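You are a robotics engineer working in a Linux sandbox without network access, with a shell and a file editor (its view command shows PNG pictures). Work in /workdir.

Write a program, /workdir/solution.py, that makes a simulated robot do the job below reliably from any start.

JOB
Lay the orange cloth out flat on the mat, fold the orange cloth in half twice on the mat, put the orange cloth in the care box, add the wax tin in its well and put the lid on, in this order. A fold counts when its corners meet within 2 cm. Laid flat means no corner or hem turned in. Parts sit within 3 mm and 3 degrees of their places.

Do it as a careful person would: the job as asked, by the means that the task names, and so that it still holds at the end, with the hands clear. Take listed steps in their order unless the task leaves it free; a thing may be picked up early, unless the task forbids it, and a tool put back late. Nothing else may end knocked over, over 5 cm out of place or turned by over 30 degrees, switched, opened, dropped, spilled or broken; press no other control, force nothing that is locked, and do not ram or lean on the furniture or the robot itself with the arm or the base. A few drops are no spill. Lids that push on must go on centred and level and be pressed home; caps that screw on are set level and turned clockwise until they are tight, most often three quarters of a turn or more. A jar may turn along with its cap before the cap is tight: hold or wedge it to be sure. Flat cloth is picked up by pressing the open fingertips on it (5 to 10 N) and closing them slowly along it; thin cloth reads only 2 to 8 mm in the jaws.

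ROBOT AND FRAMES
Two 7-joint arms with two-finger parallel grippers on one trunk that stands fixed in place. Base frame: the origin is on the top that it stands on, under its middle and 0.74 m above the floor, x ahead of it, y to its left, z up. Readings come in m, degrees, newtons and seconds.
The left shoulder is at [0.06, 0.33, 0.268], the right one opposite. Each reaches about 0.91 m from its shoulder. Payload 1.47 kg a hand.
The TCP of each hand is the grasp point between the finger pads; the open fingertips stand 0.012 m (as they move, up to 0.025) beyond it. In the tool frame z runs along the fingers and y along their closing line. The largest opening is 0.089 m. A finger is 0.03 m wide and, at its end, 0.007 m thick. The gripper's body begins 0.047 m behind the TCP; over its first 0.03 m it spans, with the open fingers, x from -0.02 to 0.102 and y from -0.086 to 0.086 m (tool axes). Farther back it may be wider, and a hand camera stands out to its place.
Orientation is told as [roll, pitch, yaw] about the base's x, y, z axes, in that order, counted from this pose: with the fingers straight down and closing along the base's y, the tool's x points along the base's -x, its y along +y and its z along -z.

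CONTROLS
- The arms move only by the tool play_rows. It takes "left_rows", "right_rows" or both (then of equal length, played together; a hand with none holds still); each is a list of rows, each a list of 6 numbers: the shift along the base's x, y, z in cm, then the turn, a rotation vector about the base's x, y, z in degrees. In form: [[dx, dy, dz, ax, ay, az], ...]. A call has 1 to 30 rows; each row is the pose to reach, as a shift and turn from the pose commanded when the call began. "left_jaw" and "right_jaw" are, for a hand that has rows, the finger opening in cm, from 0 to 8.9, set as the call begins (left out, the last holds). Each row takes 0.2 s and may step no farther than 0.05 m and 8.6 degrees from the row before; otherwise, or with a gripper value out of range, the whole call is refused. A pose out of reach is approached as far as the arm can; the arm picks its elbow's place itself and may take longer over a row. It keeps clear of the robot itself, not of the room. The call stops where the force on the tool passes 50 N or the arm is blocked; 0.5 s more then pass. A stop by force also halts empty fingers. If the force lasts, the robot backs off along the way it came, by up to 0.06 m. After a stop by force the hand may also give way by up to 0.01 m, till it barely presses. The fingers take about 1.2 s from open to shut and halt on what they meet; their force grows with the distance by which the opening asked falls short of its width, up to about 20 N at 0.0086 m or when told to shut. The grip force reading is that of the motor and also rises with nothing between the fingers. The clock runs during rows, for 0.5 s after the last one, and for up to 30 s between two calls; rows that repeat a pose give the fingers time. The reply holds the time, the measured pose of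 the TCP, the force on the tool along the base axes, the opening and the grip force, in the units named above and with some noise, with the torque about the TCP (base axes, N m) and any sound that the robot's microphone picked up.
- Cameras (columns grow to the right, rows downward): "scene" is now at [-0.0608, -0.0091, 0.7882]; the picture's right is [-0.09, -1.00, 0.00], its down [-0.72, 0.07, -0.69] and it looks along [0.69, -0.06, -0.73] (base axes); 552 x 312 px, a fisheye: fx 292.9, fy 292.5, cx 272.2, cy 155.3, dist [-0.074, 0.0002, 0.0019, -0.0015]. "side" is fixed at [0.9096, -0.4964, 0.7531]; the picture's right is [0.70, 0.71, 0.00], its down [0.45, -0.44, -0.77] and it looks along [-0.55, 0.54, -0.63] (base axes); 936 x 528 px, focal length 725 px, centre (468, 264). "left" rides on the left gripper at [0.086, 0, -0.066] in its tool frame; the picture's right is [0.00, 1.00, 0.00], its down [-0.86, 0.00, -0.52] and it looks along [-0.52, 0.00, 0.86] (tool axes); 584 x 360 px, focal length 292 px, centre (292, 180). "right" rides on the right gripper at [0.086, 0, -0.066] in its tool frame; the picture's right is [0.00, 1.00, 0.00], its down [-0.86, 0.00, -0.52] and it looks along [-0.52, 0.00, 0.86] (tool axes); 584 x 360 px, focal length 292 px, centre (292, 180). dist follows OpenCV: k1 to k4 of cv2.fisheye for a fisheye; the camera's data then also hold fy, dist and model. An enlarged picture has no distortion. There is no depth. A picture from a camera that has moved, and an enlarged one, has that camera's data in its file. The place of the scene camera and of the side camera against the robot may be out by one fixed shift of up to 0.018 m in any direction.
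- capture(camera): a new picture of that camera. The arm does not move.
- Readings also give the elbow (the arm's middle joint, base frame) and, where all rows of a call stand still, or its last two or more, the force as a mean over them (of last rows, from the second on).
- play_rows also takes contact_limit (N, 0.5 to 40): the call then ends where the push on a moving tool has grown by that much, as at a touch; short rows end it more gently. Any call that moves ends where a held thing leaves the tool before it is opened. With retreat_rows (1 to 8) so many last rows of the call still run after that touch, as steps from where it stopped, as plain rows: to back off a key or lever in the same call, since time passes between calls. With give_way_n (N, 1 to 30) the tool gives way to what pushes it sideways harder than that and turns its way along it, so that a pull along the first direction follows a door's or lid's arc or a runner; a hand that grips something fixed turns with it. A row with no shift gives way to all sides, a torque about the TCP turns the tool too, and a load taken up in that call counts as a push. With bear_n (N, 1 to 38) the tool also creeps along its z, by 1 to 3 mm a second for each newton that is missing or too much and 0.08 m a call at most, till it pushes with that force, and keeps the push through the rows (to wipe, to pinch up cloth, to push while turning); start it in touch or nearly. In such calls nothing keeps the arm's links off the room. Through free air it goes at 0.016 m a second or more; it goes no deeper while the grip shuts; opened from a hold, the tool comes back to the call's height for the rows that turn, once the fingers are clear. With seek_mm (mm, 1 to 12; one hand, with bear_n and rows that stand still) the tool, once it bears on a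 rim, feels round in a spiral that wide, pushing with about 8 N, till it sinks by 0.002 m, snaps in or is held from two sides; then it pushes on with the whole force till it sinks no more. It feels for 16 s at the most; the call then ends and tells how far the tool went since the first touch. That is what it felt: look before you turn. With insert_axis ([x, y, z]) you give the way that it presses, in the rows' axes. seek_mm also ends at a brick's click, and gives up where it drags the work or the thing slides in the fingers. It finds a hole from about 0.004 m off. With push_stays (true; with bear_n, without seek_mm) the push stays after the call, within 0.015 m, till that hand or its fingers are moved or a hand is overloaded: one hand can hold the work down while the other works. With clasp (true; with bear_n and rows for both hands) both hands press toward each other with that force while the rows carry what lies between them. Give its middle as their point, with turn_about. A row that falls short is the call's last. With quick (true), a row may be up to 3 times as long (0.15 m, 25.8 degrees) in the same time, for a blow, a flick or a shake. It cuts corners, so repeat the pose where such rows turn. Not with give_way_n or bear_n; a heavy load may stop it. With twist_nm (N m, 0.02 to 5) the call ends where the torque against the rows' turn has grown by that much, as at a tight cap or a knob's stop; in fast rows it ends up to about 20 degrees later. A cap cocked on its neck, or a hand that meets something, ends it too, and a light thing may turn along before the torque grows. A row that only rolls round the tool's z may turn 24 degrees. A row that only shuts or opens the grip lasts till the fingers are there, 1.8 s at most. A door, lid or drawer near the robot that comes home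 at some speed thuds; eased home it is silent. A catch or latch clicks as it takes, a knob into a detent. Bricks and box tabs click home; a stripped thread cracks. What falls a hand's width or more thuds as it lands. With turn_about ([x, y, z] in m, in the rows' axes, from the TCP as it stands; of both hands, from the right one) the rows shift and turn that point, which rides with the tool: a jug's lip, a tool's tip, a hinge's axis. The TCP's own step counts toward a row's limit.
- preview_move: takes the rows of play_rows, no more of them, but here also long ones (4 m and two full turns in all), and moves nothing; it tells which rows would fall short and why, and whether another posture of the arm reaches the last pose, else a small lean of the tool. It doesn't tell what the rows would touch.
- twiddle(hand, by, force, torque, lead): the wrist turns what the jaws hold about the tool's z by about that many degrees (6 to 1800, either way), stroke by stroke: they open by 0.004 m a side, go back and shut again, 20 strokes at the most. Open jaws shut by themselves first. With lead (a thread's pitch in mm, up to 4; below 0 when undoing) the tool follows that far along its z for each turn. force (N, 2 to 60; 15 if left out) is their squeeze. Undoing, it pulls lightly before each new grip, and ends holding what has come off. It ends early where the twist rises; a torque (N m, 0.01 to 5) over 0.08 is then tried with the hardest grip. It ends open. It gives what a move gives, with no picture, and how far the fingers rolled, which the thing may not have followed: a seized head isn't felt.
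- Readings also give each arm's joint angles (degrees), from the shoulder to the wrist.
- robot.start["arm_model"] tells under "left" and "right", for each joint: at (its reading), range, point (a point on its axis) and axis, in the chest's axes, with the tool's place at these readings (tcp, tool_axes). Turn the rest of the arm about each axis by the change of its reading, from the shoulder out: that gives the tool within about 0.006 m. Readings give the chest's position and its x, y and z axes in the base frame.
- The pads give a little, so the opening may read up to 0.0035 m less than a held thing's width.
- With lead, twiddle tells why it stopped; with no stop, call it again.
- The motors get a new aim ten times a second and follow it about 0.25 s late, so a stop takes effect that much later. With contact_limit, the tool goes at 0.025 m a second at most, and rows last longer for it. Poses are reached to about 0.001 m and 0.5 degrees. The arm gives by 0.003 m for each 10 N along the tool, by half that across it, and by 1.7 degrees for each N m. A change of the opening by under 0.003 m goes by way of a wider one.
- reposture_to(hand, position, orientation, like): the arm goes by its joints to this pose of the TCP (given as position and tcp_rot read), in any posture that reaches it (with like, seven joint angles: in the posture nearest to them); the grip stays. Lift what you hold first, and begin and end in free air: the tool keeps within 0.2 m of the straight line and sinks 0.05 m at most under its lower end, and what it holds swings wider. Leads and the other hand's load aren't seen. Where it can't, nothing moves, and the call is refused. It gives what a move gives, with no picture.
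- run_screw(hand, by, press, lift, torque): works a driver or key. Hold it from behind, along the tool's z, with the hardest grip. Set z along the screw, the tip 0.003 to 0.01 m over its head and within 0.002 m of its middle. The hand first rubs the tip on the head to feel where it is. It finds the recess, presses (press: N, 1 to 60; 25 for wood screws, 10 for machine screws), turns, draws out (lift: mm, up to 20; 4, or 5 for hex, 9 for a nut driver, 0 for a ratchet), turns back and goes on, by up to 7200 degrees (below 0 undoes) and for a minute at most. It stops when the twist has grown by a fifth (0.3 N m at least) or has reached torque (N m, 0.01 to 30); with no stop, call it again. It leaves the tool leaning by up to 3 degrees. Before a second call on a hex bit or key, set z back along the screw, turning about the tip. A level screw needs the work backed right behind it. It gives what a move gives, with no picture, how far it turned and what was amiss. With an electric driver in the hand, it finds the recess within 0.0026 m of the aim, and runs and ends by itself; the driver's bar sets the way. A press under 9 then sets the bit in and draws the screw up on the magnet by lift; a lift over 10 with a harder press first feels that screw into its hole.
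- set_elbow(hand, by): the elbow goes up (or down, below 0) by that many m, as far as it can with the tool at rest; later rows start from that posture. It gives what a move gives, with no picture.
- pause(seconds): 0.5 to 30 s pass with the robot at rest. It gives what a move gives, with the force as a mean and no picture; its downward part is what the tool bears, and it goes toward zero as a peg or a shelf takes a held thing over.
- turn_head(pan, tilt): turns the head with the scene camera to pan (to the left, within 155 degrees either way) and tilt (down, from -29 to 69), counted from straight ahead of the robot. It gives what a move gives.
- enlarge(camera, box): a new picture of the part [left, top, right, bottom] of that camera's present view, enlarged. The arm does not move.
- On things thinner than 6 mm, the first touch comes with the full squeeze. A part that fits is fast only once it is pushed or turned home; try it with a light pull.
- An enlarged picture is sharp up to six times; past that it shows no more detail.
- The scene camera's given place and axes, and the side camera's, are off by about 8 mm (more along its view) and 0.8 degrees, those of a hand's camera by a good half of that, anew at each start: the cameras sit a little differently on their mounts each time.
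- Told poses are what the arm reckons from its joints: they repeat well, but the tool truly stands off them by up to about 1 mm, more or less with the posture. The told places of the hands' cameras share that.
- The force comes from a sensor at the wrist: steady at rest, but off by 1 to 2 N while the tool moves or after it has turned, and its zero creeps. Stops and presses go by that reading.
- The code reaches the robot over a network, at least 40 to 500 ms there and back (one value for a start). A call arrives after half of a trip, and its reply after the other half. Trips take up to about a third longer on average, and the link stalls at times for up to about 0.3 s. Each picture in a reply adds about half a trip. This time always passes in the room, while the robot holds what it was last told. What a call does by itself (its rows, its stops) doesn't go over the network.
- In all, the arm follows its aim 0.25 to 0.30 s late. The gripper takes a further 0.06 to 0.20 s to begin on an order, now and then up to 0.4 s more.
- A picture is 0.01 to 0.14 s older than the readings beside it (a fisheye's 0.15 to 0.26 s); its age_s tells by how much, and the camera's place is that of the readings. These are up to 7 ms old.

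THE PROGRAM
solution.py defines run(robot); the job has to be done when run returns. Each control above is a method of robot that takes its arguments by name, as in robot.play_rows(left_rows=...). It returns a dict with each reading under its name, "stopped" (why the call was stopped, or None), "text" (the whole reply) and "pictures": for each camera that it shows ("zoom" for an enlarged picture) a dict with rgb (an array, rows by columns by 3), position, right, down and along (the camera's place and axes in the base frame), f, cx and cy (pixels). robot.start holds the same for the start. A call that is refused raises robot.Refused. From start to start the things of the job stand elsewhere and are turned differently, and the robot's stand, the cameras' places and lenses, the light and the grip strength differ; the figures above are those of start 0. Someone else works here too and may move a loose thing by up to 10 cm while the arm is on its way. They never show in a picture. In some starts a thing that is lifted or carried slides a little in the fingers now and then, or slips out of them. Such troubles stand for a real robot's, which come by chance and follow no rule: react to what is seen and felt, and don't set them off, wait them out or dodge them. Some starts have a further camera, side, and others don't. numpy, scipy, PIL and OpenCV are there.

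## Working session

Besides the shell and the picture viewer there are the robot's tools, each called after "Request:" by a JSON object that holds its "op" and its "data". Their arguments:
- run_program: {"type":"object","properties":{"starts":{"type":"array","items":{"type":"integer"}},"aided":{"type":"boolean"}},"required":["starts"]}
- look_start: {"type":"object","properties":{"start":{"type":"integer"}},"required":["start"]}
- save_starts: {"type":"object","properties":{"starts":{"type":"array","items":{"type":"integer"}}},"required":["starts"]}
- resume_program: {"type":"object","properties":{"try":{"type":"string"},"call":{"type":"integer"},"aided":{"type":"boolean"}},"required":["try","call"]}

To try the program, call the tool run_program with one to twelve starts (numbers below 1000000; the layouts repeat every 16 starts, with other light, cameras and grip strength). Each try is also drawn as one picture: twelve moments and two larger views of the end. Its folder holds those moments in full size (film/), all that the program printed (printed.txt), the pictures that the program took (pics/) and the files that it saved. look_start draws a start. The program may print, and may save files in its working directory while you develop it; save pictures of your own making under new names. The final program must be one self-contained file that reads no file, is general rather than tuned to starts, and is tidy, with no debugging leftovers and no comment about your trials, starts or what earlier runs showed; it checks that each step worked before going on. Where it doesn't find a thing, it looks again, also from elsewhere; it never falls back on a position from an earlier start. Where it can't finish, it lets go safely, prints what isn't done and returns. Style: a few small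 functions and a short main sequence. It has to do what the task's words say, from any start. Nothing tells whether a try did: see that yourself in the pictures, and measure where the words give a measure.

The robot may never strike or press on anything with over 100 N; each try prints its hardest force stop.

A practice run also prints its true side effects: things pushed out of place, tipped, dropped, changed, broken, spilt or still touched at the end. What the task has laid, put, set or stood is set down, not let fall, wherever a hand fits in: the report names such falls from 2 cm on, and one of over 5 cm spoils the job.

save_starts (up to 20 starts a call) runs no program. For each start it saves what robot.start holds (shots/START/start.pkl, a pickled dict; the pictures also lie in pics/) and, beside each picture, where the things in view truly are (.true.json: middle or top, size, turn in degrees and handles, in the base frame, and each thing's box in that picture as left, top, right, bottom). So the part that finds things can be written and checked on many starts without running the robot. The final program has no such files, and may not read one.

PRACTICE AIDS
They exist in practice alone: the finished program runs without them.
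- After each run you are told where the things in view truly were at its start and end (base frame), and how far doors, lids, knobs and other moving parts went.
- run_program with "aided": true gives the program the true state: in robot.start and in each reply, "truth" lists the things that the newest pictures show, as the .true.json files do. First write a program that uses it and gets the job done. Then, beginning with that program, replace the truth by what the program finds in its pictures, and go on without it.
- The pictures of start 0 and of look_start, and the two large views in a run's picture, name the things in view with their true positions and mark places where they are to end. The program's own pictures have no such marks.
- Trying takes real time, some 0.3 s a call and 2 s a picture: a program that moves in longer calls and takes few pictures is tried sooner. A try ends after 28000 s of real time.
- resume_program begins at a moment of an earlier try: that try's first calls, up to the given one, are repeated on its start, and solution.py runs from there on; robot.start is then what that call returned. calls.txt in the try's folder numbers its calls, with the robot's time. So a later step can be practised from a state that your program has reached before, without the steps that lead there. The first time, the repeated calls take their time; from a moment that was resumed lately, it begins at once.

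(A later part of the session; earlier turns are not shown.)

View /workdir/tmp/m.png

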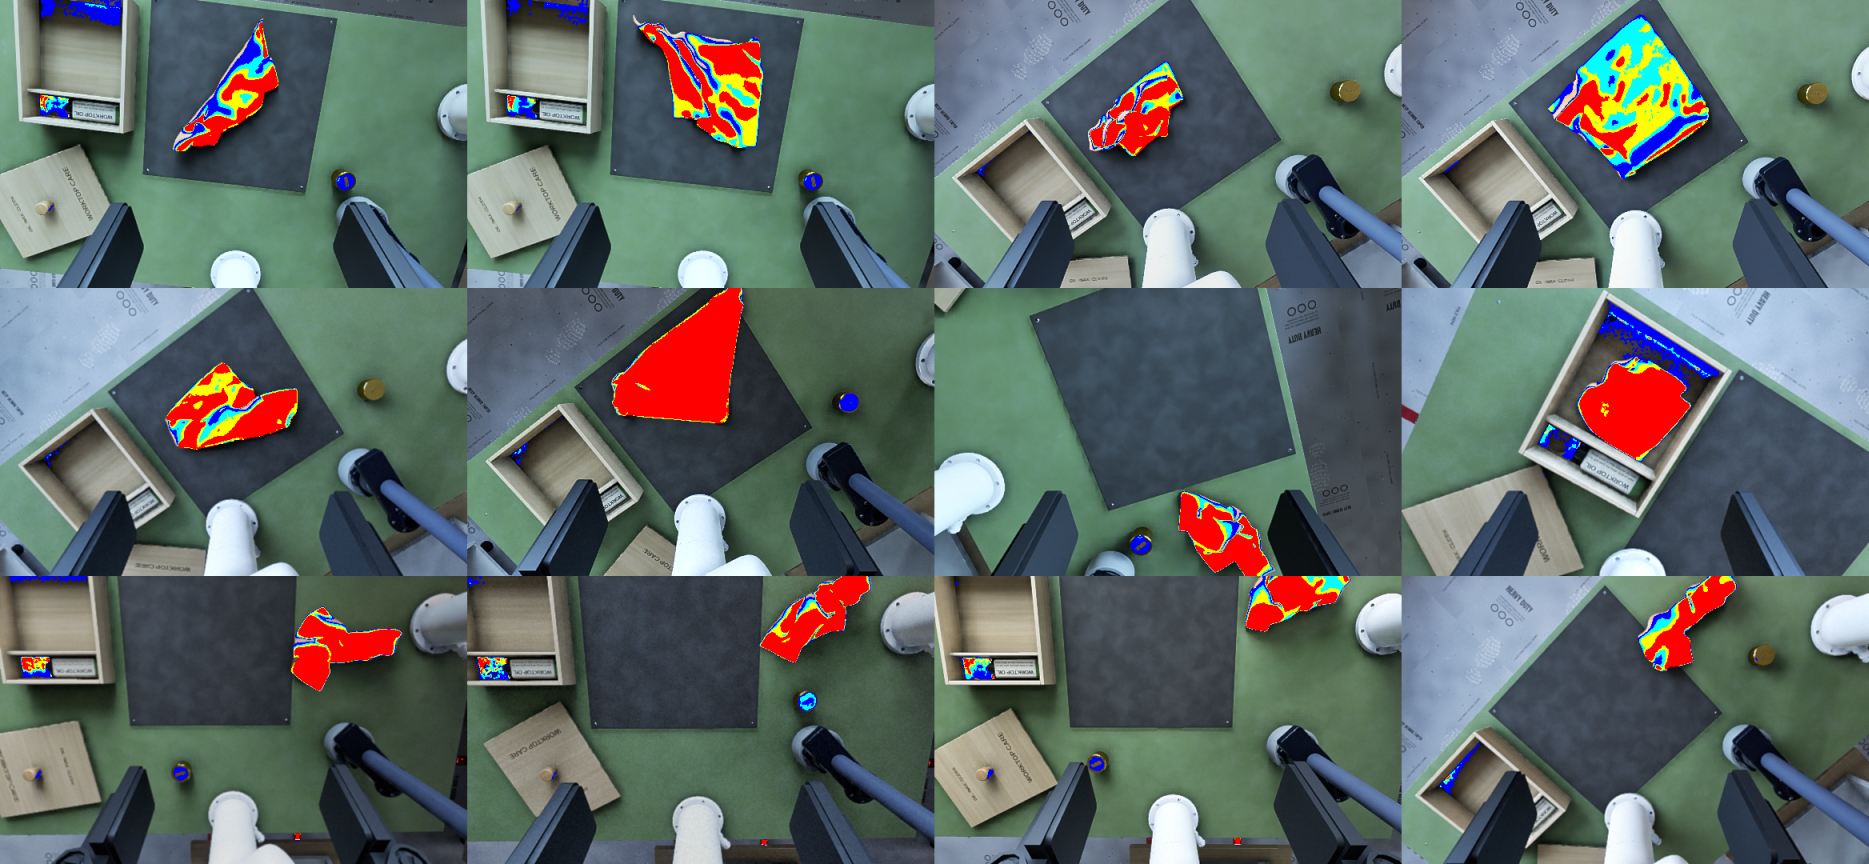

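```bash
cd /workdir && ls && ls fin src && cat fin/a_head.py fin/b_vision.py
```

```text
__pycache__
dbg.py
fin
mk.sh
mont.py
pics
runs
shots
solution.py
src
start0
tmp
tools.py
tr.py
fin:
a_head.py
b_vision.py
c_motion.py
d_find.py
f_parts.py
z_debug.py

src:
e1.py
e10.py
e11.py
e12.py
e13.py
e14.py
e15.py
e16.py
e17.py
e18.py
e2.py
e3.py
e4.py
e5.py
e6.py
e7.py
e8.py
e9.py
f1.py
f2.py
f3.py
lib0.py
lib1.py
lib2.py
lib3.py
lib4.py
lib5.py
lib6.py
lib7.py
lib8.py
lib9.py
"""Lay the cloth flat, fold it twice, pack it and the wax tin into the care box, put the lid on."""
import cv2
import numpy as np
from scipy.optimize import least_squares
from scipy.spatial.transform import Rotation

HANDS = ('left', 'right')
SHOULDER = {'left': np.array([.06, .33]), 'right': np.array([.06, -.33])}
SHOULDER_Z = .268
FINGERS_DOWN = np.diag([-1., 1., -1.])
CAMERA_IN_TOOL = np.array([.086, 0., -.066])
UP = np.array([0., 0., 1.])


class Trouble(Exception):
    """A step that could not be done."""


# ---------------------------------------------------------------- geometry

def wrap(degrees):
    return (degrees + 180) % 360 - 180


def way(degrees):
    """Unit vector in the table's plane."""
    return np.array([np.cos(np.radians(degrees)), np.sin(np.radians(degrees))])


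def heading(v):
    return np.degrees(np.arctan2(v[1], v[0]))


def norm(v):
    return np.linalg.norm(v, axis=-1)


def unit(v):
    return v / norm(v)[..., None]


def cross(a, b):
    return a[..., 0] * b[..., 1] - a[..., 1] * b[..., 0]


def at(xy, z):
    """Points of the table's plane, raised to a height."""
    xy = np.asarray(xy, float)[..., :2]
    return np.concatenate([xy, np.broadcast_to(z, xy.shape[:-1])[..., None]], -1)


def turn(rotvec):
    return Rotation.from_rotvec(rotvec).as_matrix()


def leaning(degrees, toward):
    """The turn that swings hanging fingers toward a heading."""
    return turn(np.radians(degrees) * at(way(toward - 90), 0))


def hand_down(facing, lean=0, toward=None):
    """Tool axes with the fingers down and the camera's side facing a heading."""
    upright = turn(np.radians(facing + 180) * UP) @ FINGERS_DOWN
    return leaning(lean, facing if toward is None else toward) @ upright


# ---------------------------------------------------------------- pictures

# Colours as log(red/green), log(blue/green) against the table's own colour: middle and spread.
TINTS = {'table': ((0., 0.), (.11, .15)), 'mat': ((.15, .38), (.12, .15)),
         'wood': ((.35, .08), (.13, .2)), 'brass': ((.47, -.9), (.2, .55))}


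def chroma(rgb):
    smooth = cv2.GaussianBlur(rgb.astype(np.float32), (0, 0), .8) + 2
    return np.log(smooth[..., [0, 2]] / smooth[..., [1]])


def sample(image, uv):
    uv = np.asarray(uv, np.float32) - .5
    return cv2.remap(image, uv[..., 0], uv[..., 1], cv2.INTER_LINEAR)


class Camera:
    """What is learnt about a hand camera: the error of its mount and its colour cast."""

    def __init__(self):
        self.mount = np.zeros(6)
        self.greens = []

    def balance(self, rgb):
        tint = chroma(rgb).reshape(-1, 2)
        green = tint[(tint < -.12).all(1)]
        if len(green) > .1 * len(tint) and len(self.greens) < 5:
            self.greens.append(np.median(green, 0))
        return np.median(self.greens, 0) if self.greens else np.array([-.3, -.23])


class View:
    """One picture of a hand camera."""

    def __init__(self, picture, camera):
        self.rgb, self.camera = picture['rgb'], camera
        self.focal, self.middle = picture['f'], np.array([picture['cx'], picture['cy']])
        self.told_place = np.array(picture['position'])
        self.told_axes = np.array([picture[k] for k in ('right', 'down', 'along')])
        self.tint = chroma(self.rgb) - camera.balance(self.rgb).astype(np.float32)
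        rows, columns = np.indices(self.rgb.shape[:2])
        across, down = (columns - self.middle[0]) / self.focal, (rows - self.middle[1]) / self.focal
        self.clear = ((down < .15) | (abs(across) < .33)).astype(np.float32)

    def place(self):
        return self.told_place + self.camera.mount[3:] @ self.told_axes

    def axes(self):
        return turn(self.camera.mount[:3]) @ self.told_axes

    def project(self, points):
        local = (points - self.place()) @ self.axes().T
        return self.middle + self.focal * local[..., :2] / np.maximum(local[..., 2:], 1e-3)

    def like(self, colour):
        """How much each pixel looks like that colour, from 0 to 1."""
        middle, spread = TINTS[colour]
        return np.exp(-(((self.tint - middle) / spread) ** 2).sum(-1) ** 2).astype(np.float32)


class Map:
    """A square grid on a level plane; columns run along x, rows along y."""

    def __init__(self, middle, half, cell, z):
        self.origin, self.cell = np.asarray(middle, float) - half, cell
        self.size = int(2 * half / cell)
        self.points = at(self.xy(np.dstack(np.indices((self.size, self.size))[::-1])), z)

    def xy(self, pixel):
        return self.origin + np.asarray(pixel) * self.cell

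    def pixel(self, xy):
        return (np.asarray(xy)[..., :2] - self.origin) / self.cell

    def draw(self, view, image):
        return sample(image, view.project(self.points))

    def blend(self, views, colour, unseen):
        total, weight = .01 * unseen, .01
        for view in views:
            steep = ((view.place()[2] / norm(self.points - view.place())) ** 8).astype(np.float32)
            seen = self.draw(view, view.clear) * steep
            total, weight = total + seen * self.draw(view, view.like(colour)), weight + seen
        return total / weight


class Thing:
    """A rigid thing with an upright outline, at x, y and a turn in degrees."""

    def __init__(self, name, colour, size, foot, top, pattern, round=False):
        self.name, self.colour, self.foot, self.top = name, colour, foot, top
        self.half, self.pattern, self.round = np.array(size) / 2, pattern, round
        self.pose = np.zeros(3)

    @property
    def xy(self):
        return self.pose[:2].copy()

    @property
    def yaw(self):
        return self.pose[2]

    def axes(self):
        return np.array([way(self.yaw), way(self.yaw + 90)])

    def point(self, local):
        return self.xy + np.asarray(local) @ self.axes()

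    def local(self, xy):
        return (np.asarray(xy)[..., :2] - self.xy) @ self.axes().T

    def outline(self):
        """Points round the outline and their outward directions, in the thing's own axes."""
        if self.round:
            outward = way(np.arange(0, 360, 6)).T
            return outward * self.half, outward
        outward = np.repeat(way(np.arange(0, 360, 90)).T, 20, 0)
        along = np.tile(np.linspace(-.92, .92, 20), 4)[:, None] * outward[:, ::-1]
        return (outward + along) * self.half, outward


def locate(thing, views, middle, half, avoid=()):
    """Sets the thing roughly where its pattern of colours fits best; returns the fit, up to 1."""
    grid = Map(middle, half, .005, thing.top)
    layers = {part[0]: grid.blend(views, part[0], .3) for part in thing.pattern}
    free = np.ones((grid.size, grid.size), bool)
    for other, distance in avoid:
        free &= norm(grid.points[..., :2] - other) > distance
    reach = int((norm(thing.half) + .03) / grid.cell)
    offsets = (np.dstack(np.indices((2 * reach + 1,) * 2)[::-1]) - reach) * grid.cell
    best = -1
    for yaw in [0] if thing.round else range(0, 360, 3):
        local, score = offsets @ np.array([way(yaw), way(yaw + 90)]).T, free
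        for colour, wanted, inside in thing.pattern:
            kernel = inside(local[..., 0], local[..., 1]).astype(np.float32)
            share = cv2.filter2D(layers[colour], -1, kernel / kernel.sum(), borderType=cv2.BORDER_CONSTANT)
            score = score * (share if wanted else 1 - share)
        if score.max() > best:
            best = score.max()
            thing.pose = np.r_[grid.xy(np.unravel_index(score.argmax(), score.shape)[::-1]), yaw]
    return max(best, 0) ** (1 / len(thing.pattern))


def edges(thing, view, reach):
    """Finds the thing's silhouette within reach pixels of where it is expected."""
    local, outward = thing.outline()
    outward, xy = outward @ thing.axes(), thing.point(local)
    z = np.where(((view.place()[:2] - xy) * outward).sum(1) > 0, thing.foot, thing.top)
    uv = view.project(at(xy, z))
    along = unit(view.project(at(xy + .001 * outward[:, ::-1] * [-1, 1], z)) - uv + 1e-9)
    normal = along[:, ::-1] * [-1, 1]
    steps = np.arange(-reach - 2.5, reach + 2.6, .5)
    lines = uv[:, None] + steps[:, None] * normal[:, None]
    colour, like = sample(view.rgb.astype(np.float32), lines), sample(view.like(thing.colour), lines)
    change = norm(colour[:, 7:-3] - colour[:, 3:-7])
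    score = change * np.clip(like[:, :-10] - like[:, 10:], 0, 1)
    peak = abs(steps[5:-5] - steps[5:-5][score.argmax(1)][:, None]) <= 1.5
    weight = peak * change ** 4 + 1e-9
    found = uv + normal * ((weight * steps[5:-5]).sum(1) / weight.sum(1))[:, None]
    good = (score.max(1) > 8) & (sample(view.clear, lines).min(1) > .9)
    return local[good], z[good], found[good], normal[good]


def refine(things, views, calibrate=False):
    """Fits the things, and on request the camera's mount, to the edges seen; returns the share that fits."""
    camera = views[0].camera
    for reach in (12, 6, 3, 2):
        hits = [(thing, view, *edges(thing, view, reach)) for thing in things for view in views]
        start = np.concatenate([thing.pose for thing in things] + [camera.mount] * calibrate)
        scale = np.r_[[.01, .01, 3.] * len(things), [.008] * 6 * calibrate]

        def misses(step):
            values = start + step * scale
            for k, thing in enumerate(things):
                thing.pose = values[3 * k:3 * k + 3]
            if calibrate:
                camera.mount = values[-6:]
            return np.concatenate([((view.project(at(thing.point(local), z)) - found) * normal).sum(1)
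                                   for thing, view, local, z, found, normal in hits] + [.3 * step])

        fit = least_squares(misses, np.zeros(len(start)), loss='cauchy', f_scale=reach / 5)
        left = misses(fit.x)[:-len(start)]
    return (abs(left) < 1).sum() / sum(len(thing.outline()[0]) for thing in things)


def patch(x0, x1, y0, y1):
    return lambda x, y: (x > x0) & (x < x1) & (y > y0) & (y < y1)


def band(half_x, half_y, width):
    return lambda x, y: abs(np.maximum(abs(x) - half_x, abs(y) - half_y) - width / 2) < width / 2


def make_things():
    mat = Thing('mat', 'mat', (.39, .39), 0, .003, [
        ('mat', True, patch(-.19, .19, -.19, .19)),
        ('table', True, band(.195, .195, .015)), ('table', False, band(.17, .17, .02))])
    box = Thing('care box', 'wood', (.211, .262), 0, .056, [
        ('wood', True, band(.095, .121, .01)), ('wood', True, patch(-.105, .105, .121, .131)),
        ('mat', False, patch(-.1, .1, -.125, .06)), ('wood', False, patch(-.085, .055, .075, .115)),
        ('table', False, patch(-.1, .1, -.125, .06)), ('table', False, patch(-.095, .095, .07, .13)),
        ('wood', False, band(.11, .135, .02))])
    lid = Thing('lid', 'wood', (.211, .262), .005, .013, [
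        ('wood', True, patch(-.085, .085, -.11, .11)), ('wood', True, band(.085, .11, .02)),
        ('wood', False, band(.107, .133, .015))])
    tin = Thing('wax tin', 'brass', (.046, .046), 0, .032, [
        ('brass', True, lambda x, y: np.hypot(x, y) < .021),
        ('brass', False, lambda x, y: abs(np.hypot(x, y) - .04) < .008)], round=True)
    return mat, box, lid, tin
```

```bash
cd /workdir && cat fin/c_motion.py fin/d_find.py
```

```text
# ---------------------------------------------------------------- moving

WIDE = .089
STILL = [0.] * 6


def finger_reach(opening):
    """How far the fingertips stand beyond the TCP."""
    return .025 - .013 * (opening / WIDE) ** 3


def bearing(hand, point):
    return heading(np.asarray(point)[:2] - SHOULDER[hand])


def stretch(hand, position, axes):
    """Distance from the shoulder to the wrist for a pose of the tool."""
    arm = position - .247 * axes[:, 2] - at(SHOULDER[hand], SHOULDER_Z)
    return norm(arm - .076 * unit(arm - axes[:, 2] * (arm @ axes[:, 2])))


def least_lean(hand, position, facing, toward):
    """Tool axes that lean toward (or away from) a heading no more than the reach demands."""
    for lean in sorted(np.arange(-45, 45.5, 1.), key=abs):
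        axes = hand_down(facing, lean, toward)
        if .17 < stretch(hand, position, axes) < .625:
            return axes
    return None


def split(axes):
    """Tool axes as the camera side's heading and a rotation vector of lean."""
    normal = np.cross(-UP, axes[:, 2])
    lean = normal * np.arctan2(norm(normal), -axes[2, 2]) / max(norm(normal), 1e-9)
    return heading((turn(-lean) @ axes)[:, 0]), lean


def swing(before, after):
    return Rotation.from_matrix(after @ before.T).as_rotvec()


def rows_needed(before, after, step):
    return max(norm(after[0] - before[0]) / step, np.degrees(norm(swing(before[1], after[1]))) / 8)


class Rig:
    """The robot's controls in terms of poses: (TCP position, tool axes)."""

    def __init__(self, robot):
        self.robot, self.state = robot, robot.start
        self.cameras = {hand: Camera() for hand in HANDS}

    def position(self, hand):
        return np.array(self.state[hand + '_position'], float)

    def axes(self, hand):
        return Rotation.from_euler('xyz', self.state[hand + '_tcp_rot'], degrees=True).as_matrix() @ FINGERS_DOWN

    def pose(self, hand):
        return self.position(hand), self.axes(hand)

    def opening(self, hand):
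        return self.state[hand + '_opening']

    def force(self, hand):
        return np.array(self.state[hand + '_contact_force'], float)

    def tip(self, hand):
        return self.position(hand) + self.axes(hand)[:, 2] * finger_reach(self.opening(hand))

    def command(self, rows, jaw=None, **options):
        """One call of play_rows; returns why it stopped, or an empty text."""
        for hand in rows:
            options[hand + '_rows'] = np.round(rows[hand], 3).tolist()
            if jaw is not None:
                options[hand + '_jaw'] = round(100 * jaw, 2)
        self.state = self.robot.play_rows(**options)
        return self.state['stopped'] or ''

    def hold(self, hands, rows, jaw=None, **options):
        return self.command({hand: [STILL] * rows for hand in hands}, jaw, **options)

    def follow(self, paths, jaw=None, **options):
        """Plays a list of poses for each hand."""
        base = {hand: self.pose(hand) for hand in paths}
        while any(paths.values()):
            stop = self.command({hand: [[*100 * (position - base[hand][0]), *np.degrees(swing(base[hand][1], axes))]
                                        for position, axes in path[:30]] for hand, path in paths.items()},
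                                jaw, **options)
            if not stop:
                done, base = 30, {hand: path[:30][-1] for hand, path in paths.items()}
            elif 'left the tool' in stop and all(self.opening(hand) > .012 for hand in paths):
                base = {hand: self.pose(hand) for hand in paths}
                done = np.argmin(sum(np.array([rows_needed(base[hand], pose, .04) for pose in path])
                                     for hand, path in paths.items()))
            else:
                return stop
            paths = {hand: path[done:] for hand, path in paths.items()}
        return ''

    def move(self, waypoints, step=.04, jaw=None, **options):
        """Goes straight through each hand's waypoints, the hands keeping time with each other."""
        paths = {hand: [self.pose(hand)] for hand in waypoints}
        for poses in zip(*waypoints.values()):
            legs = {hand: (paths[hand][-1], pose) for hand, pose in zip(waypoints, poses)}
            count = int(max(rows_needed(*leg, step) for leg in legs.values())) + 1
            for hand, ((start, before), (end, after)) in legs.items():
                paths[hand] += [(start + share * (end - start), turn(share * swing(before, after)) @ before)
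                                for share in np.arange(1, count + 1) / count]
        return self.follow({hand: path[1:] for hand, path in paths.items()}, jaw, **options)

    def shift(self, hands, *offsets, **options):
        """Moves the hands by offsets from where they are now."""
        return self.move({hand: [(self.position(hand) + offset, self.axes(hand)) for offset in offsets]
                          for hand in hands}, **options)

    def arc(self, hand, position, axes):
        """The way to a pose round the shoulder, with the wrist's turn kept in range, as a function of 0 to 1."""
        ends = []
        for point, (facing, lean) in ((self.position(hand), split(self.axes(hand))), (position, split(axes))):
            side = bearing(hand, point)
            ends.append(np.r_[norm(point[:2] - SHOULDER[hand]), side, point[2], wrap(facing - side), lean])
        wrist = self.state[hand + '_joint angles'][6] * (1 if hand == 'left' else -1)
        ends[0][3] = wrist + wrap(ends[0][3] - wrist)

        def pose(share):
            radius, side, z, twist, *lean = ends[0] + share * (ends[1] - ends[0])
            return at(SHOULDER[hand] + radius * way(side), z), turn(lean) @ hand_down(side + twist)
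        return pose

    def travel(self, goals, jaw=None, step=.048):
        """Takes each hand through free air to its goal and checks that it arrived."""
        arcs = {hand: self.arc(hand, *goal) for hand, goal in goals.items()}
        count = int(max(20 * rows_needed(arc(k / 20), arc((k + 1) / 20), step)
                        for arc in arcs.values() for k in range(20))) + 1
        stop = self.follow({hand: [arc((k + 1) / count) for k in range(count)] for hand, arc in arcs.items()}, jaw)
        self.expect(goals, stop)

    def expect(self, goals, stop=''):
        for hand, goal in goals.items():
            if rows_needed(self.pose(hand), goal, .015) > 1:
                raise Trouble(f'the {hand} hand did not get to its place {stop}')

    def view(self, hand):
        return View(self.robot.capture(camera=hand)['pictures'][hand], self.cameras[hand])

    def zoom(self, hand, view, point, half):
        """An enlarged view of what lies within half of a point."""
        pixels = half * view.focal / norm(point - view.place())
        middle, reach = view.project(point), np.array([1.62, 1.]) * pixels
        box = np.clip([middle - reach, middle + reach], 0, view.rgb.shape[1::-1])
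        reply = self.robot.enlarge(camera=hand, box=box.astype(int).ravel().tolist())
        return View(reply['pictures']['zoom'], self.cameras[hand])

    def look(self, hand, xy, height, twist=0, lean=21):
        """A view from above a point, or from as near to that as the arm comfortably gets."""
        side = bearing(hand, xy)
        axes = hand_down(side + twist, lean)
        for radius in sorted(np.arange(.25, .75, .01), key=lambda r: abs(r - norm(xy - SHOULDER[hand]))):
            position = at(SHOULDER[hand] + radius * way(side), height) - axes @ CAMERA_IN_TOOL
            if .2 < stretch(hand, position, axes) < .6:
                break
        self.travel({hand: (position, axes)}, WIDE)
        return self.view(hand)


# ---------------------------------------------------------------- finding things

PARKED = {'left': (np.array([.33, .45, .3]), hand_down(20)), 'right': (np.array([.3, -.45, .3]), hand_down(-20))}
WORK_AREA = np.array([.35, .15]), .7


def other(hand):
    return HANDS[hand == 'left']


def park(rig, hand):
    if norm(rig.position(hand) - PARKED[hand][0]) > .02:
        rig.travel({hand: PARKED[hand]})


def sweep(rig, hand, sides=(80, 15, -45), radius=.35):
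    """Views of the table from high above, round the hand's shoulder."""
    park(rig, other(hand))
    sign = 1 if hand == 'left' else -1
    return [rig.look(hand, SHOULDER[hand] + radius * way(sign * side), .55) for side in sides]


def wide_searches(rig):
    """Ever more views of the table, for as long as the caller asks for them."""
    views = []
    for hand, sides, radius in (('left', (80, 15, -45), .35), ('right', (20, -35), .3), ('left', (-30, 10, 50), .5)):
        views += sweep(rig, hand, sides, radius)
        yield views


def survey(rig, mat, loose):
    """Finds the mat, calibrates the left camera on it, and notes roughly where the loose things are."""
    for views in wide_searches(rig):
        if locate(mat, views, *WORK_AREA) > .65:
            break
    else:
        raise Trouble('the mat was not found')
    park(rig, 'right')
    spot = SHOULDER['left'] + max(.33, norm(mat.xy - SHOULDER['left'])) * unit(mat.xy - SHOULDER['left'])
    views = views + [rig.look('left', spot, .5, -65), rig.look('left', spot, .45, 65)]
    refine([mat], [view for view in views if view.camera is rig.cameras['left']], calibrate=True)
    for thing in loose:
        locate(thing, views, *WORK_AREA)
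    return views


def sight(thing, view, near):
    """Fits the thing to one view, about a place where it is expected; tells whether it is there."""
    return locate(thing, [view], near, .17 + norm(thing.half)) > .65 and refine([thing], [view]) > .5


def find(rig, thing, height, hand='left'):
    """Measures the thing from straight above, searching the table if it is not where it was last seen."""
    searches = wide_searches(rig)
    for _ in range(6):
        expected = thing.xy
        park(rig, other(hand))
        view = rig.look(hand, expected, height)
        if not sight(thing, view, expected):
            if locate(thing, next(searches, [view]), *WORK_AREA) < .5:
                thing.pose[:2] = expected
        elif norm(thing.xy - expected) < .04:
            return view
    raise Trouble(f'the {thing.name} was not found')
```

```bash
cd /workdir && cat fin/f_parts.py fin/z_debug.py src/f2.py mk.sh
```

```text
# ---------------------------------------------------------------- tin and lid

WELL, BOX_FLOOR = np.array([.0673, .0963]), .005
TIN_GRIP, TIN_ROLL = .01, 14
KNOB_TOP, KNOB_WIDTH, PLUG_DEPTH = .039, .027, .005


def tip_pose(tip, axes, opening):
    return tip - axes[:, 2] * finger_reach(opening), axes


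def in_reach(hand, pose):
    return (.175 < stretch(hand, *pose) < .62
            and abs(wrap(split(pose[1])[0] - bearing(hand, pose[0]))) < 140)


def is_clear(rig, hand, pose):
    """Whether the arm gets down to a pose without meeting the robot itself."""
    rotation = np.degrees(swing(rig.axes(hand), pose[1]))
    rows = [[*100 * (pose[0] + rise * UP - rig.position(hand)), *rotation] for rise in (.12, 0)]
    return 'every row is in reach' in rig.robot.preview_move(**{hand + '_rows': np.round(rows, 2).tolist()})['text']


def grasps(hand, tip, width, pitches):
    """Poses of the tool that close level on an upright round thing, the plainest first."""
    for pitch in pitches:
        for twist in (0, -30, 30, -60, 60, -90, 90):
            pose = tip_pose(tip, hand_down(bearing(hand, tip) + twist, pitch), width)
            if in_reach(hand, pose):
                yield pose


def take(rig, hand, thing, pose, width):
    """Grips the thing at a pose, unless a last look shows that it has moved; tells whether it is held."""
    seen = thing.pose.copy()
    rig.travel({hand: (pose[0] + .1 * UP, pose[1])}, WIDE)
    if thing.round and (not sight(thing, rig.view(hand), seen[:2]) or norm(thing.xy - seen[:2]) > .008):
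        return False
    thing.pose = seen
    blocked = rig.move({hand: [(pose[0] + .03 * UP, pose[1])]}, .03, jaw=width + .03) \
        or rig.move({hand: [pose]}, .01, contact_limit=8)
    if not blocked:
        rig.hold([hand], 2, jaw=width + .004)
        rig.hold([hand], 4, jaw=0)
    if blocked or not holds(rig, hand, width):
        let_go(rig, [hand], width + .03)
        return False
    return True


def holds(rig, hand, width):
    return -.007 < rig.opening(hand) - width < .004


def let_go(rig, hands, opening, rise=.1):
    rig.hold(hands, 2, jaw=opening)
    rig.shift(hands, .02 * UP, rise * UP, step=.035)


def carry(rig, hand, pose, height, width):
    """Takes a held thing, lifted by a height, to above a pose."""
    level = max(rig.position(hand)[2] + .03, pose[0][2] + height)
    rig.move({hand: [(at(rig.position(hand), level), rig.axes(hand))]}, .025)
    rig.travel({hand: (at(pose[0], level), pose[1])}, step=.035)
    if not holds(rig, hand, width):
        raise Trouble('a carried thing slipped out')


def set_down(rig, hand, pose):
    """Lowers a held thing to a pose, the last part by feel."""
    rig.move({hand: [(pose[0] + .015 * UP, pose[1])]}, .02)
    rig.move({hand: [pose]}, .004, contact_limit=4)


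def press(rig, hands, force):
    for _ in range(4):
        rig.hold(hands, 2, bear_n=force)
        if all(rig.force(hand)[2] > .55 * force for hand in hands):
            return


def rub_home(rig, hand, home, force):
    """Presses on a part and rubs it round in growing circles until the fingertips are down at a height."""
    for radius in (.002, .0035, .006, None):
        press(rig, [hand], force)
        log('   rub', radius, rig.tip(hand)[2] - home, rig.force(hand))
        if rig.tip(hand)[2] < home + .002 or radius is None:
            return rig.tip(hand)[2] < home + .002
        rows = [[*100 * radius * way(side), 0, 0, 0, 0] for side in range(0, 361, 30)] + [STILL]
        rig.command({hand: rows}, bear_n=force)


def well_poses(box, pitch):
    """Poses that hold the tin over its well, rolled so that the outer finger clears the box's wall."""
    roll = leaning(TIN_ROLL, box.yaw)
    foot = at(box.point(WELL + OFF), BOX_FLOOR + .002 + .023 * np.sin(np.radians(TIN_ROLL)))
    poses = [tip_pose(foot + roll @ UP * (.032 - TIN_GRIP), roll @ hand_down(box.yaw + side, pitch), .046)
             for side in (-90, 90)]
    return [pose for pose in poses if in_reach('left', pose)]


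def tin_tip(tin, mat):
    return at(tin.xy, tin.top - TIN_GRIP + mat.top * (abs(mat.local(tin.xy)) < mat.half).all())


def hand_over_tin(rig, tin, mat):
    """The right hand stands the tin on the mat, where the left one reaches it."""
    find(rig, tin, .3, 'right')
    pitches = sorted(range(-40, 41, 5), key=abs)
    pose = next((pose for pose in grasps('right', tin_tip(tin, mat) - .006 * UP, .046, pitches)
                 if is_clear(rig, 'right', pose)), None)
    if pose is None:
        raise Trouble('the wax tin is out of reach')
    if take(rig, 'right', tin, pose, .046):
        spot = mat.xy + .09 * unit(SHOULDER['right'] - mat.xy)
        spin = turn(np.radians(bearing('right', spot) - split(pose[1])[0]) * UP)
        goal = at(spot, mat.top - .002) + spin @ (pose[0] - at(tin.xy, 0)), spin @ pose[1]
        carry(rig, 'right', goal, .03, .046)
        set_down(rig, 'right', goal)
        let_go(rig, ['right'], .07)
        tin.pose[:2] = spot


def put_tin(rig, tin, box, mat):
    """One go at standing the tin in its well; tells whether it sits there."""
    if norm(tin.xy - box.point(WELL)) > .02:
        if tin.xy[1] < .02:
            hand_over_tin(rig, tin, mat)
            return False
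        find(rig, box, .38)
        find(rig, tin, .3)
        plans = ((pose, goal) for pitch in sorted(range(-25, 26, 5), key=abs) for goal in well_poses(box, pitch)[:1]
                 for pose in grasps('left', tin_tip(tin, mat), .046, [pitch]) if is_clear(rig, 'left', pose))
        pose, goal = next(plans, (None, None))
        if pose is None:
            hand_over_tin(rig, tin, mat)
            return False
        if not take(rig, 'left', tin, pose, .046):
            return False
        carry(rig, 'left', goal, .07, .046)
        set_down(rig, 'left', goal); st(rig, 'tin down', ['left']); log('   goal', goal[0] - rig.position('left')); rig.view('left'); sidezoom(rig, goal[0], .06)
        rig.hold(['left'], 3, jaw=.051); st(rig, 'tin open', ['left']); rig.view('left'); log(rig.robot.truth['wax tin'], rig.robot.truth['care box'])
        rig.shift(['left'], -.03 * goal[1][:, 2], .07 * UP - .03 * goal[1][:, 2], step=.02)
        tin.pose[:2] = box.point(WELL)
    home = BOX_FLOOR + tin.top
    axes = least_lean('left', at(tin.xy, home + .025), split(rig.axes('left'))[0], bearing('left', tin.xy))
    rig.travel({'left': tip_pose(at(tin.xy, .1), axes, 0)}, 0)
    rig.hold(['left'], 2)
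    rig.move({'left': [tip_pose(at(tin.xy, home + .012), axes, 0)]}, .02)
    rig.move({'left': [tip_pose(at(tin.xy, home), axes, 0)]}, .004, contact_limit=3)
    seated = rub_home(rig, 'left', home, 5)
    rig.shift(['left'], .1 * UP)
    return seated


def read_lid(lid, view):
    """Turns the lid's frame so that its large lettering is at the front, like the box's."""
    x, y = np.meshgrid(np.arange(-.07, .07, .001), np.arange(.055, .1, .001))
    grey = view.rgb.mean(2).astype(np.float32)
    ink = [sample(cv2.blur(grey, (9, 9)) - grey, view.project(at(lid.point(np.dstack([x, side * y])), lid.top))).std()
           for side in (-1, 1)]
    log('   ink', ink)
    lid.pose[2] += 180 * (ink[1] > ink[0])


def put_lid(rig, lid, box):
    """One go at putting the lid on; tells whether it sits."""
    find(rig, box, .38)
    read_lid(lid, find(rig, lid, .42))
    spin = turn(np.radians(box.yaw - lid.yaw) * UP)
    tip = at(lid.xy, KNOB_TOP - .018)
    plans = []
    for pitch in sorted(range(-30, 31, 5), key=abs):
        for twist in range(-135, 136, 15):
            pose = tip_pose(tip, hand_down(bearing('left', tip) + twist, pitch), KNOB_WIDTH)
            goal = at(box.xy, box.top - PLUG_DEPTH) + spin @ (pose[0] - at(lid.xy, 0)), spin @ pose[1]
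            if in_reach('left', pose) and in_reach('left', goal):
                plans.append((abs(pitch) + .05 * max(abs(twist), abs(wrap(split(goal[1])[0] - bearing('left', box.xy)))), pose, goal))
    if not plans:
        raise Trouble('the lid is out of reach')
    _, pose, goal = min(plans, key=lambda plan: plan[0])
    log('   lid plan', split(pose[1]), split(goal[1]), lid.pose - true_pose(rig, lid), box.pose - true_pose(rig, box))
    if not take(rig, 'left', lid, pose, KNOB_WIDTH):
        return False
    st(rig, 'lid held', ['left']); rig.view('left')
    carry(rig, 'left', goal, .03, KNOB_WIDTH); st(rig, 'lid over', ['left']); rig.view('left'); sidezoom(rig, goal[0], .13); log(rig.robot.truth['box lid'])
    set_down(rig, 'left', goal); st(rig, 'lid down', ['left']); log('   goal', goal[0] - rig.position('left'))
    seated = rub_home(rig, 'left', tip[2] + box.top - PLUG_DEPTH, 6)
    let_go(rig, ['left'], .06); sidezoom(rig, goal[0], .13)
    return seated



# ======== debug wrapper (not part of the final program)
import pickle
np.set_printoptions(precision=4, suppress=True, linewidth=160)
_log=open('log.txt','w'); _tr=open('trace.txt','w'); _print=print
def log(*a): _print(*a,file=_log,flush=True)
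class Spy:
    def __init__(s,robot): s.r=robot; s.start=robot.start; s.Refused=robot.Refused; s.truth={}; s.take(robot.start); s.n=0; s.clock=0
    def take(s,r):
        for t in r.get('truth') or []: s.truth[t['name']+('' if 'centre' in t else '_top')]=t
    def __getattr__(s,name):
        f=getattr(s.r,name)
        def g(**k):
            r=f(**k); s.n+=1; s.take(r)
            if 'left_position' in r and name not in('capture','enlarge','preview_move'):
                s.clock=r['clock']; _tr.write('%.1f '%r['clock']+' | '.join('%s %s F%s o%s q%s'%tuple(r[h+k] for k in ('_position','_tcp_rot','_contact_force','_opening','_joint angles')) for h in HANDS)+' #%d\n'%s.n); _tr.flush()
            if r.get('stopped'): log('   STOP #%d'%s.n,r['clock'],r['stopped'][:130])
            return r
        return g
def sidezoom(rig,p,half=.07,cam='side'):
    if 'side' not in rig.robot.start['pictures'] and not hasattr(rig,'sp'):
        try: rig.sp=rig.robot.capture(camera='side')['pictures']['side']
        except Exception: return
    sp=rig.sp if hasattr(rig,'sp') else rig.robot.start['pictures']['side']
    d=np.array(p,float)-sp['position']; z=d@sp['along']; c=np.array([d@sp['right'],d@sp['down']])*sp['f']/z+[sp['cx'],sp['cy']]; k=half*sp['f']/z
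    try: rig.robot.enlarge(camera='side',box=[int(v) for v in (max(0,c[0]-k*1.77),max(0,c[1]-k),min(935,c[0]+k*1.77),min(527,c[1]+k))])
    except Exception as e: log('zoom refused')
def st(rig,tag,hs=HANDS): log('  ',tag,[(rig.tip(h),rig.state[h+'_contact_force'],rig.opening(h)) for h in hs],rig.state['clock'])
def true_pose(rig,thing):
    t=rig.robot.truth[{'mat':'mat_top','lid':'box lid'}.get(thing.name,thing.name)]; return np.r_[t.get('centre',t.get('top'))[:2],t['yaw']]
OFF=np.array([.001,0])
def run(robot):
    rig=Rig(Spy(robot)); mat,box,lid,tin=make_things()
    survey(rig,mat,[box,lid,tin])
    for t in (mat,box,lid,tin): log(t.name,t.pose-true_pose(rig,t))
    for k in range(4):
        try:
            ok=put_tin(rig,tin,box,mat); log('put_tin',ok,rig.state['clock'])
            if ok: break
        except Trouble as e: log('TROUBLE',e); let_go(rig,HANDS,.07)
    try: log('put_lid',put_lid(rig,lid,box),rig.state['clock'])
    except Trouble as e: log('TROUBLE',e)
    rig.look('left',box.xy,.42); log(rig.robot.truth['box lid'],rig.robot.truth['care box'])
#!/bin/bash
cd /workdir; cat "$@" > solution.py; python3 -m py_compile solution.py; date +%T
```

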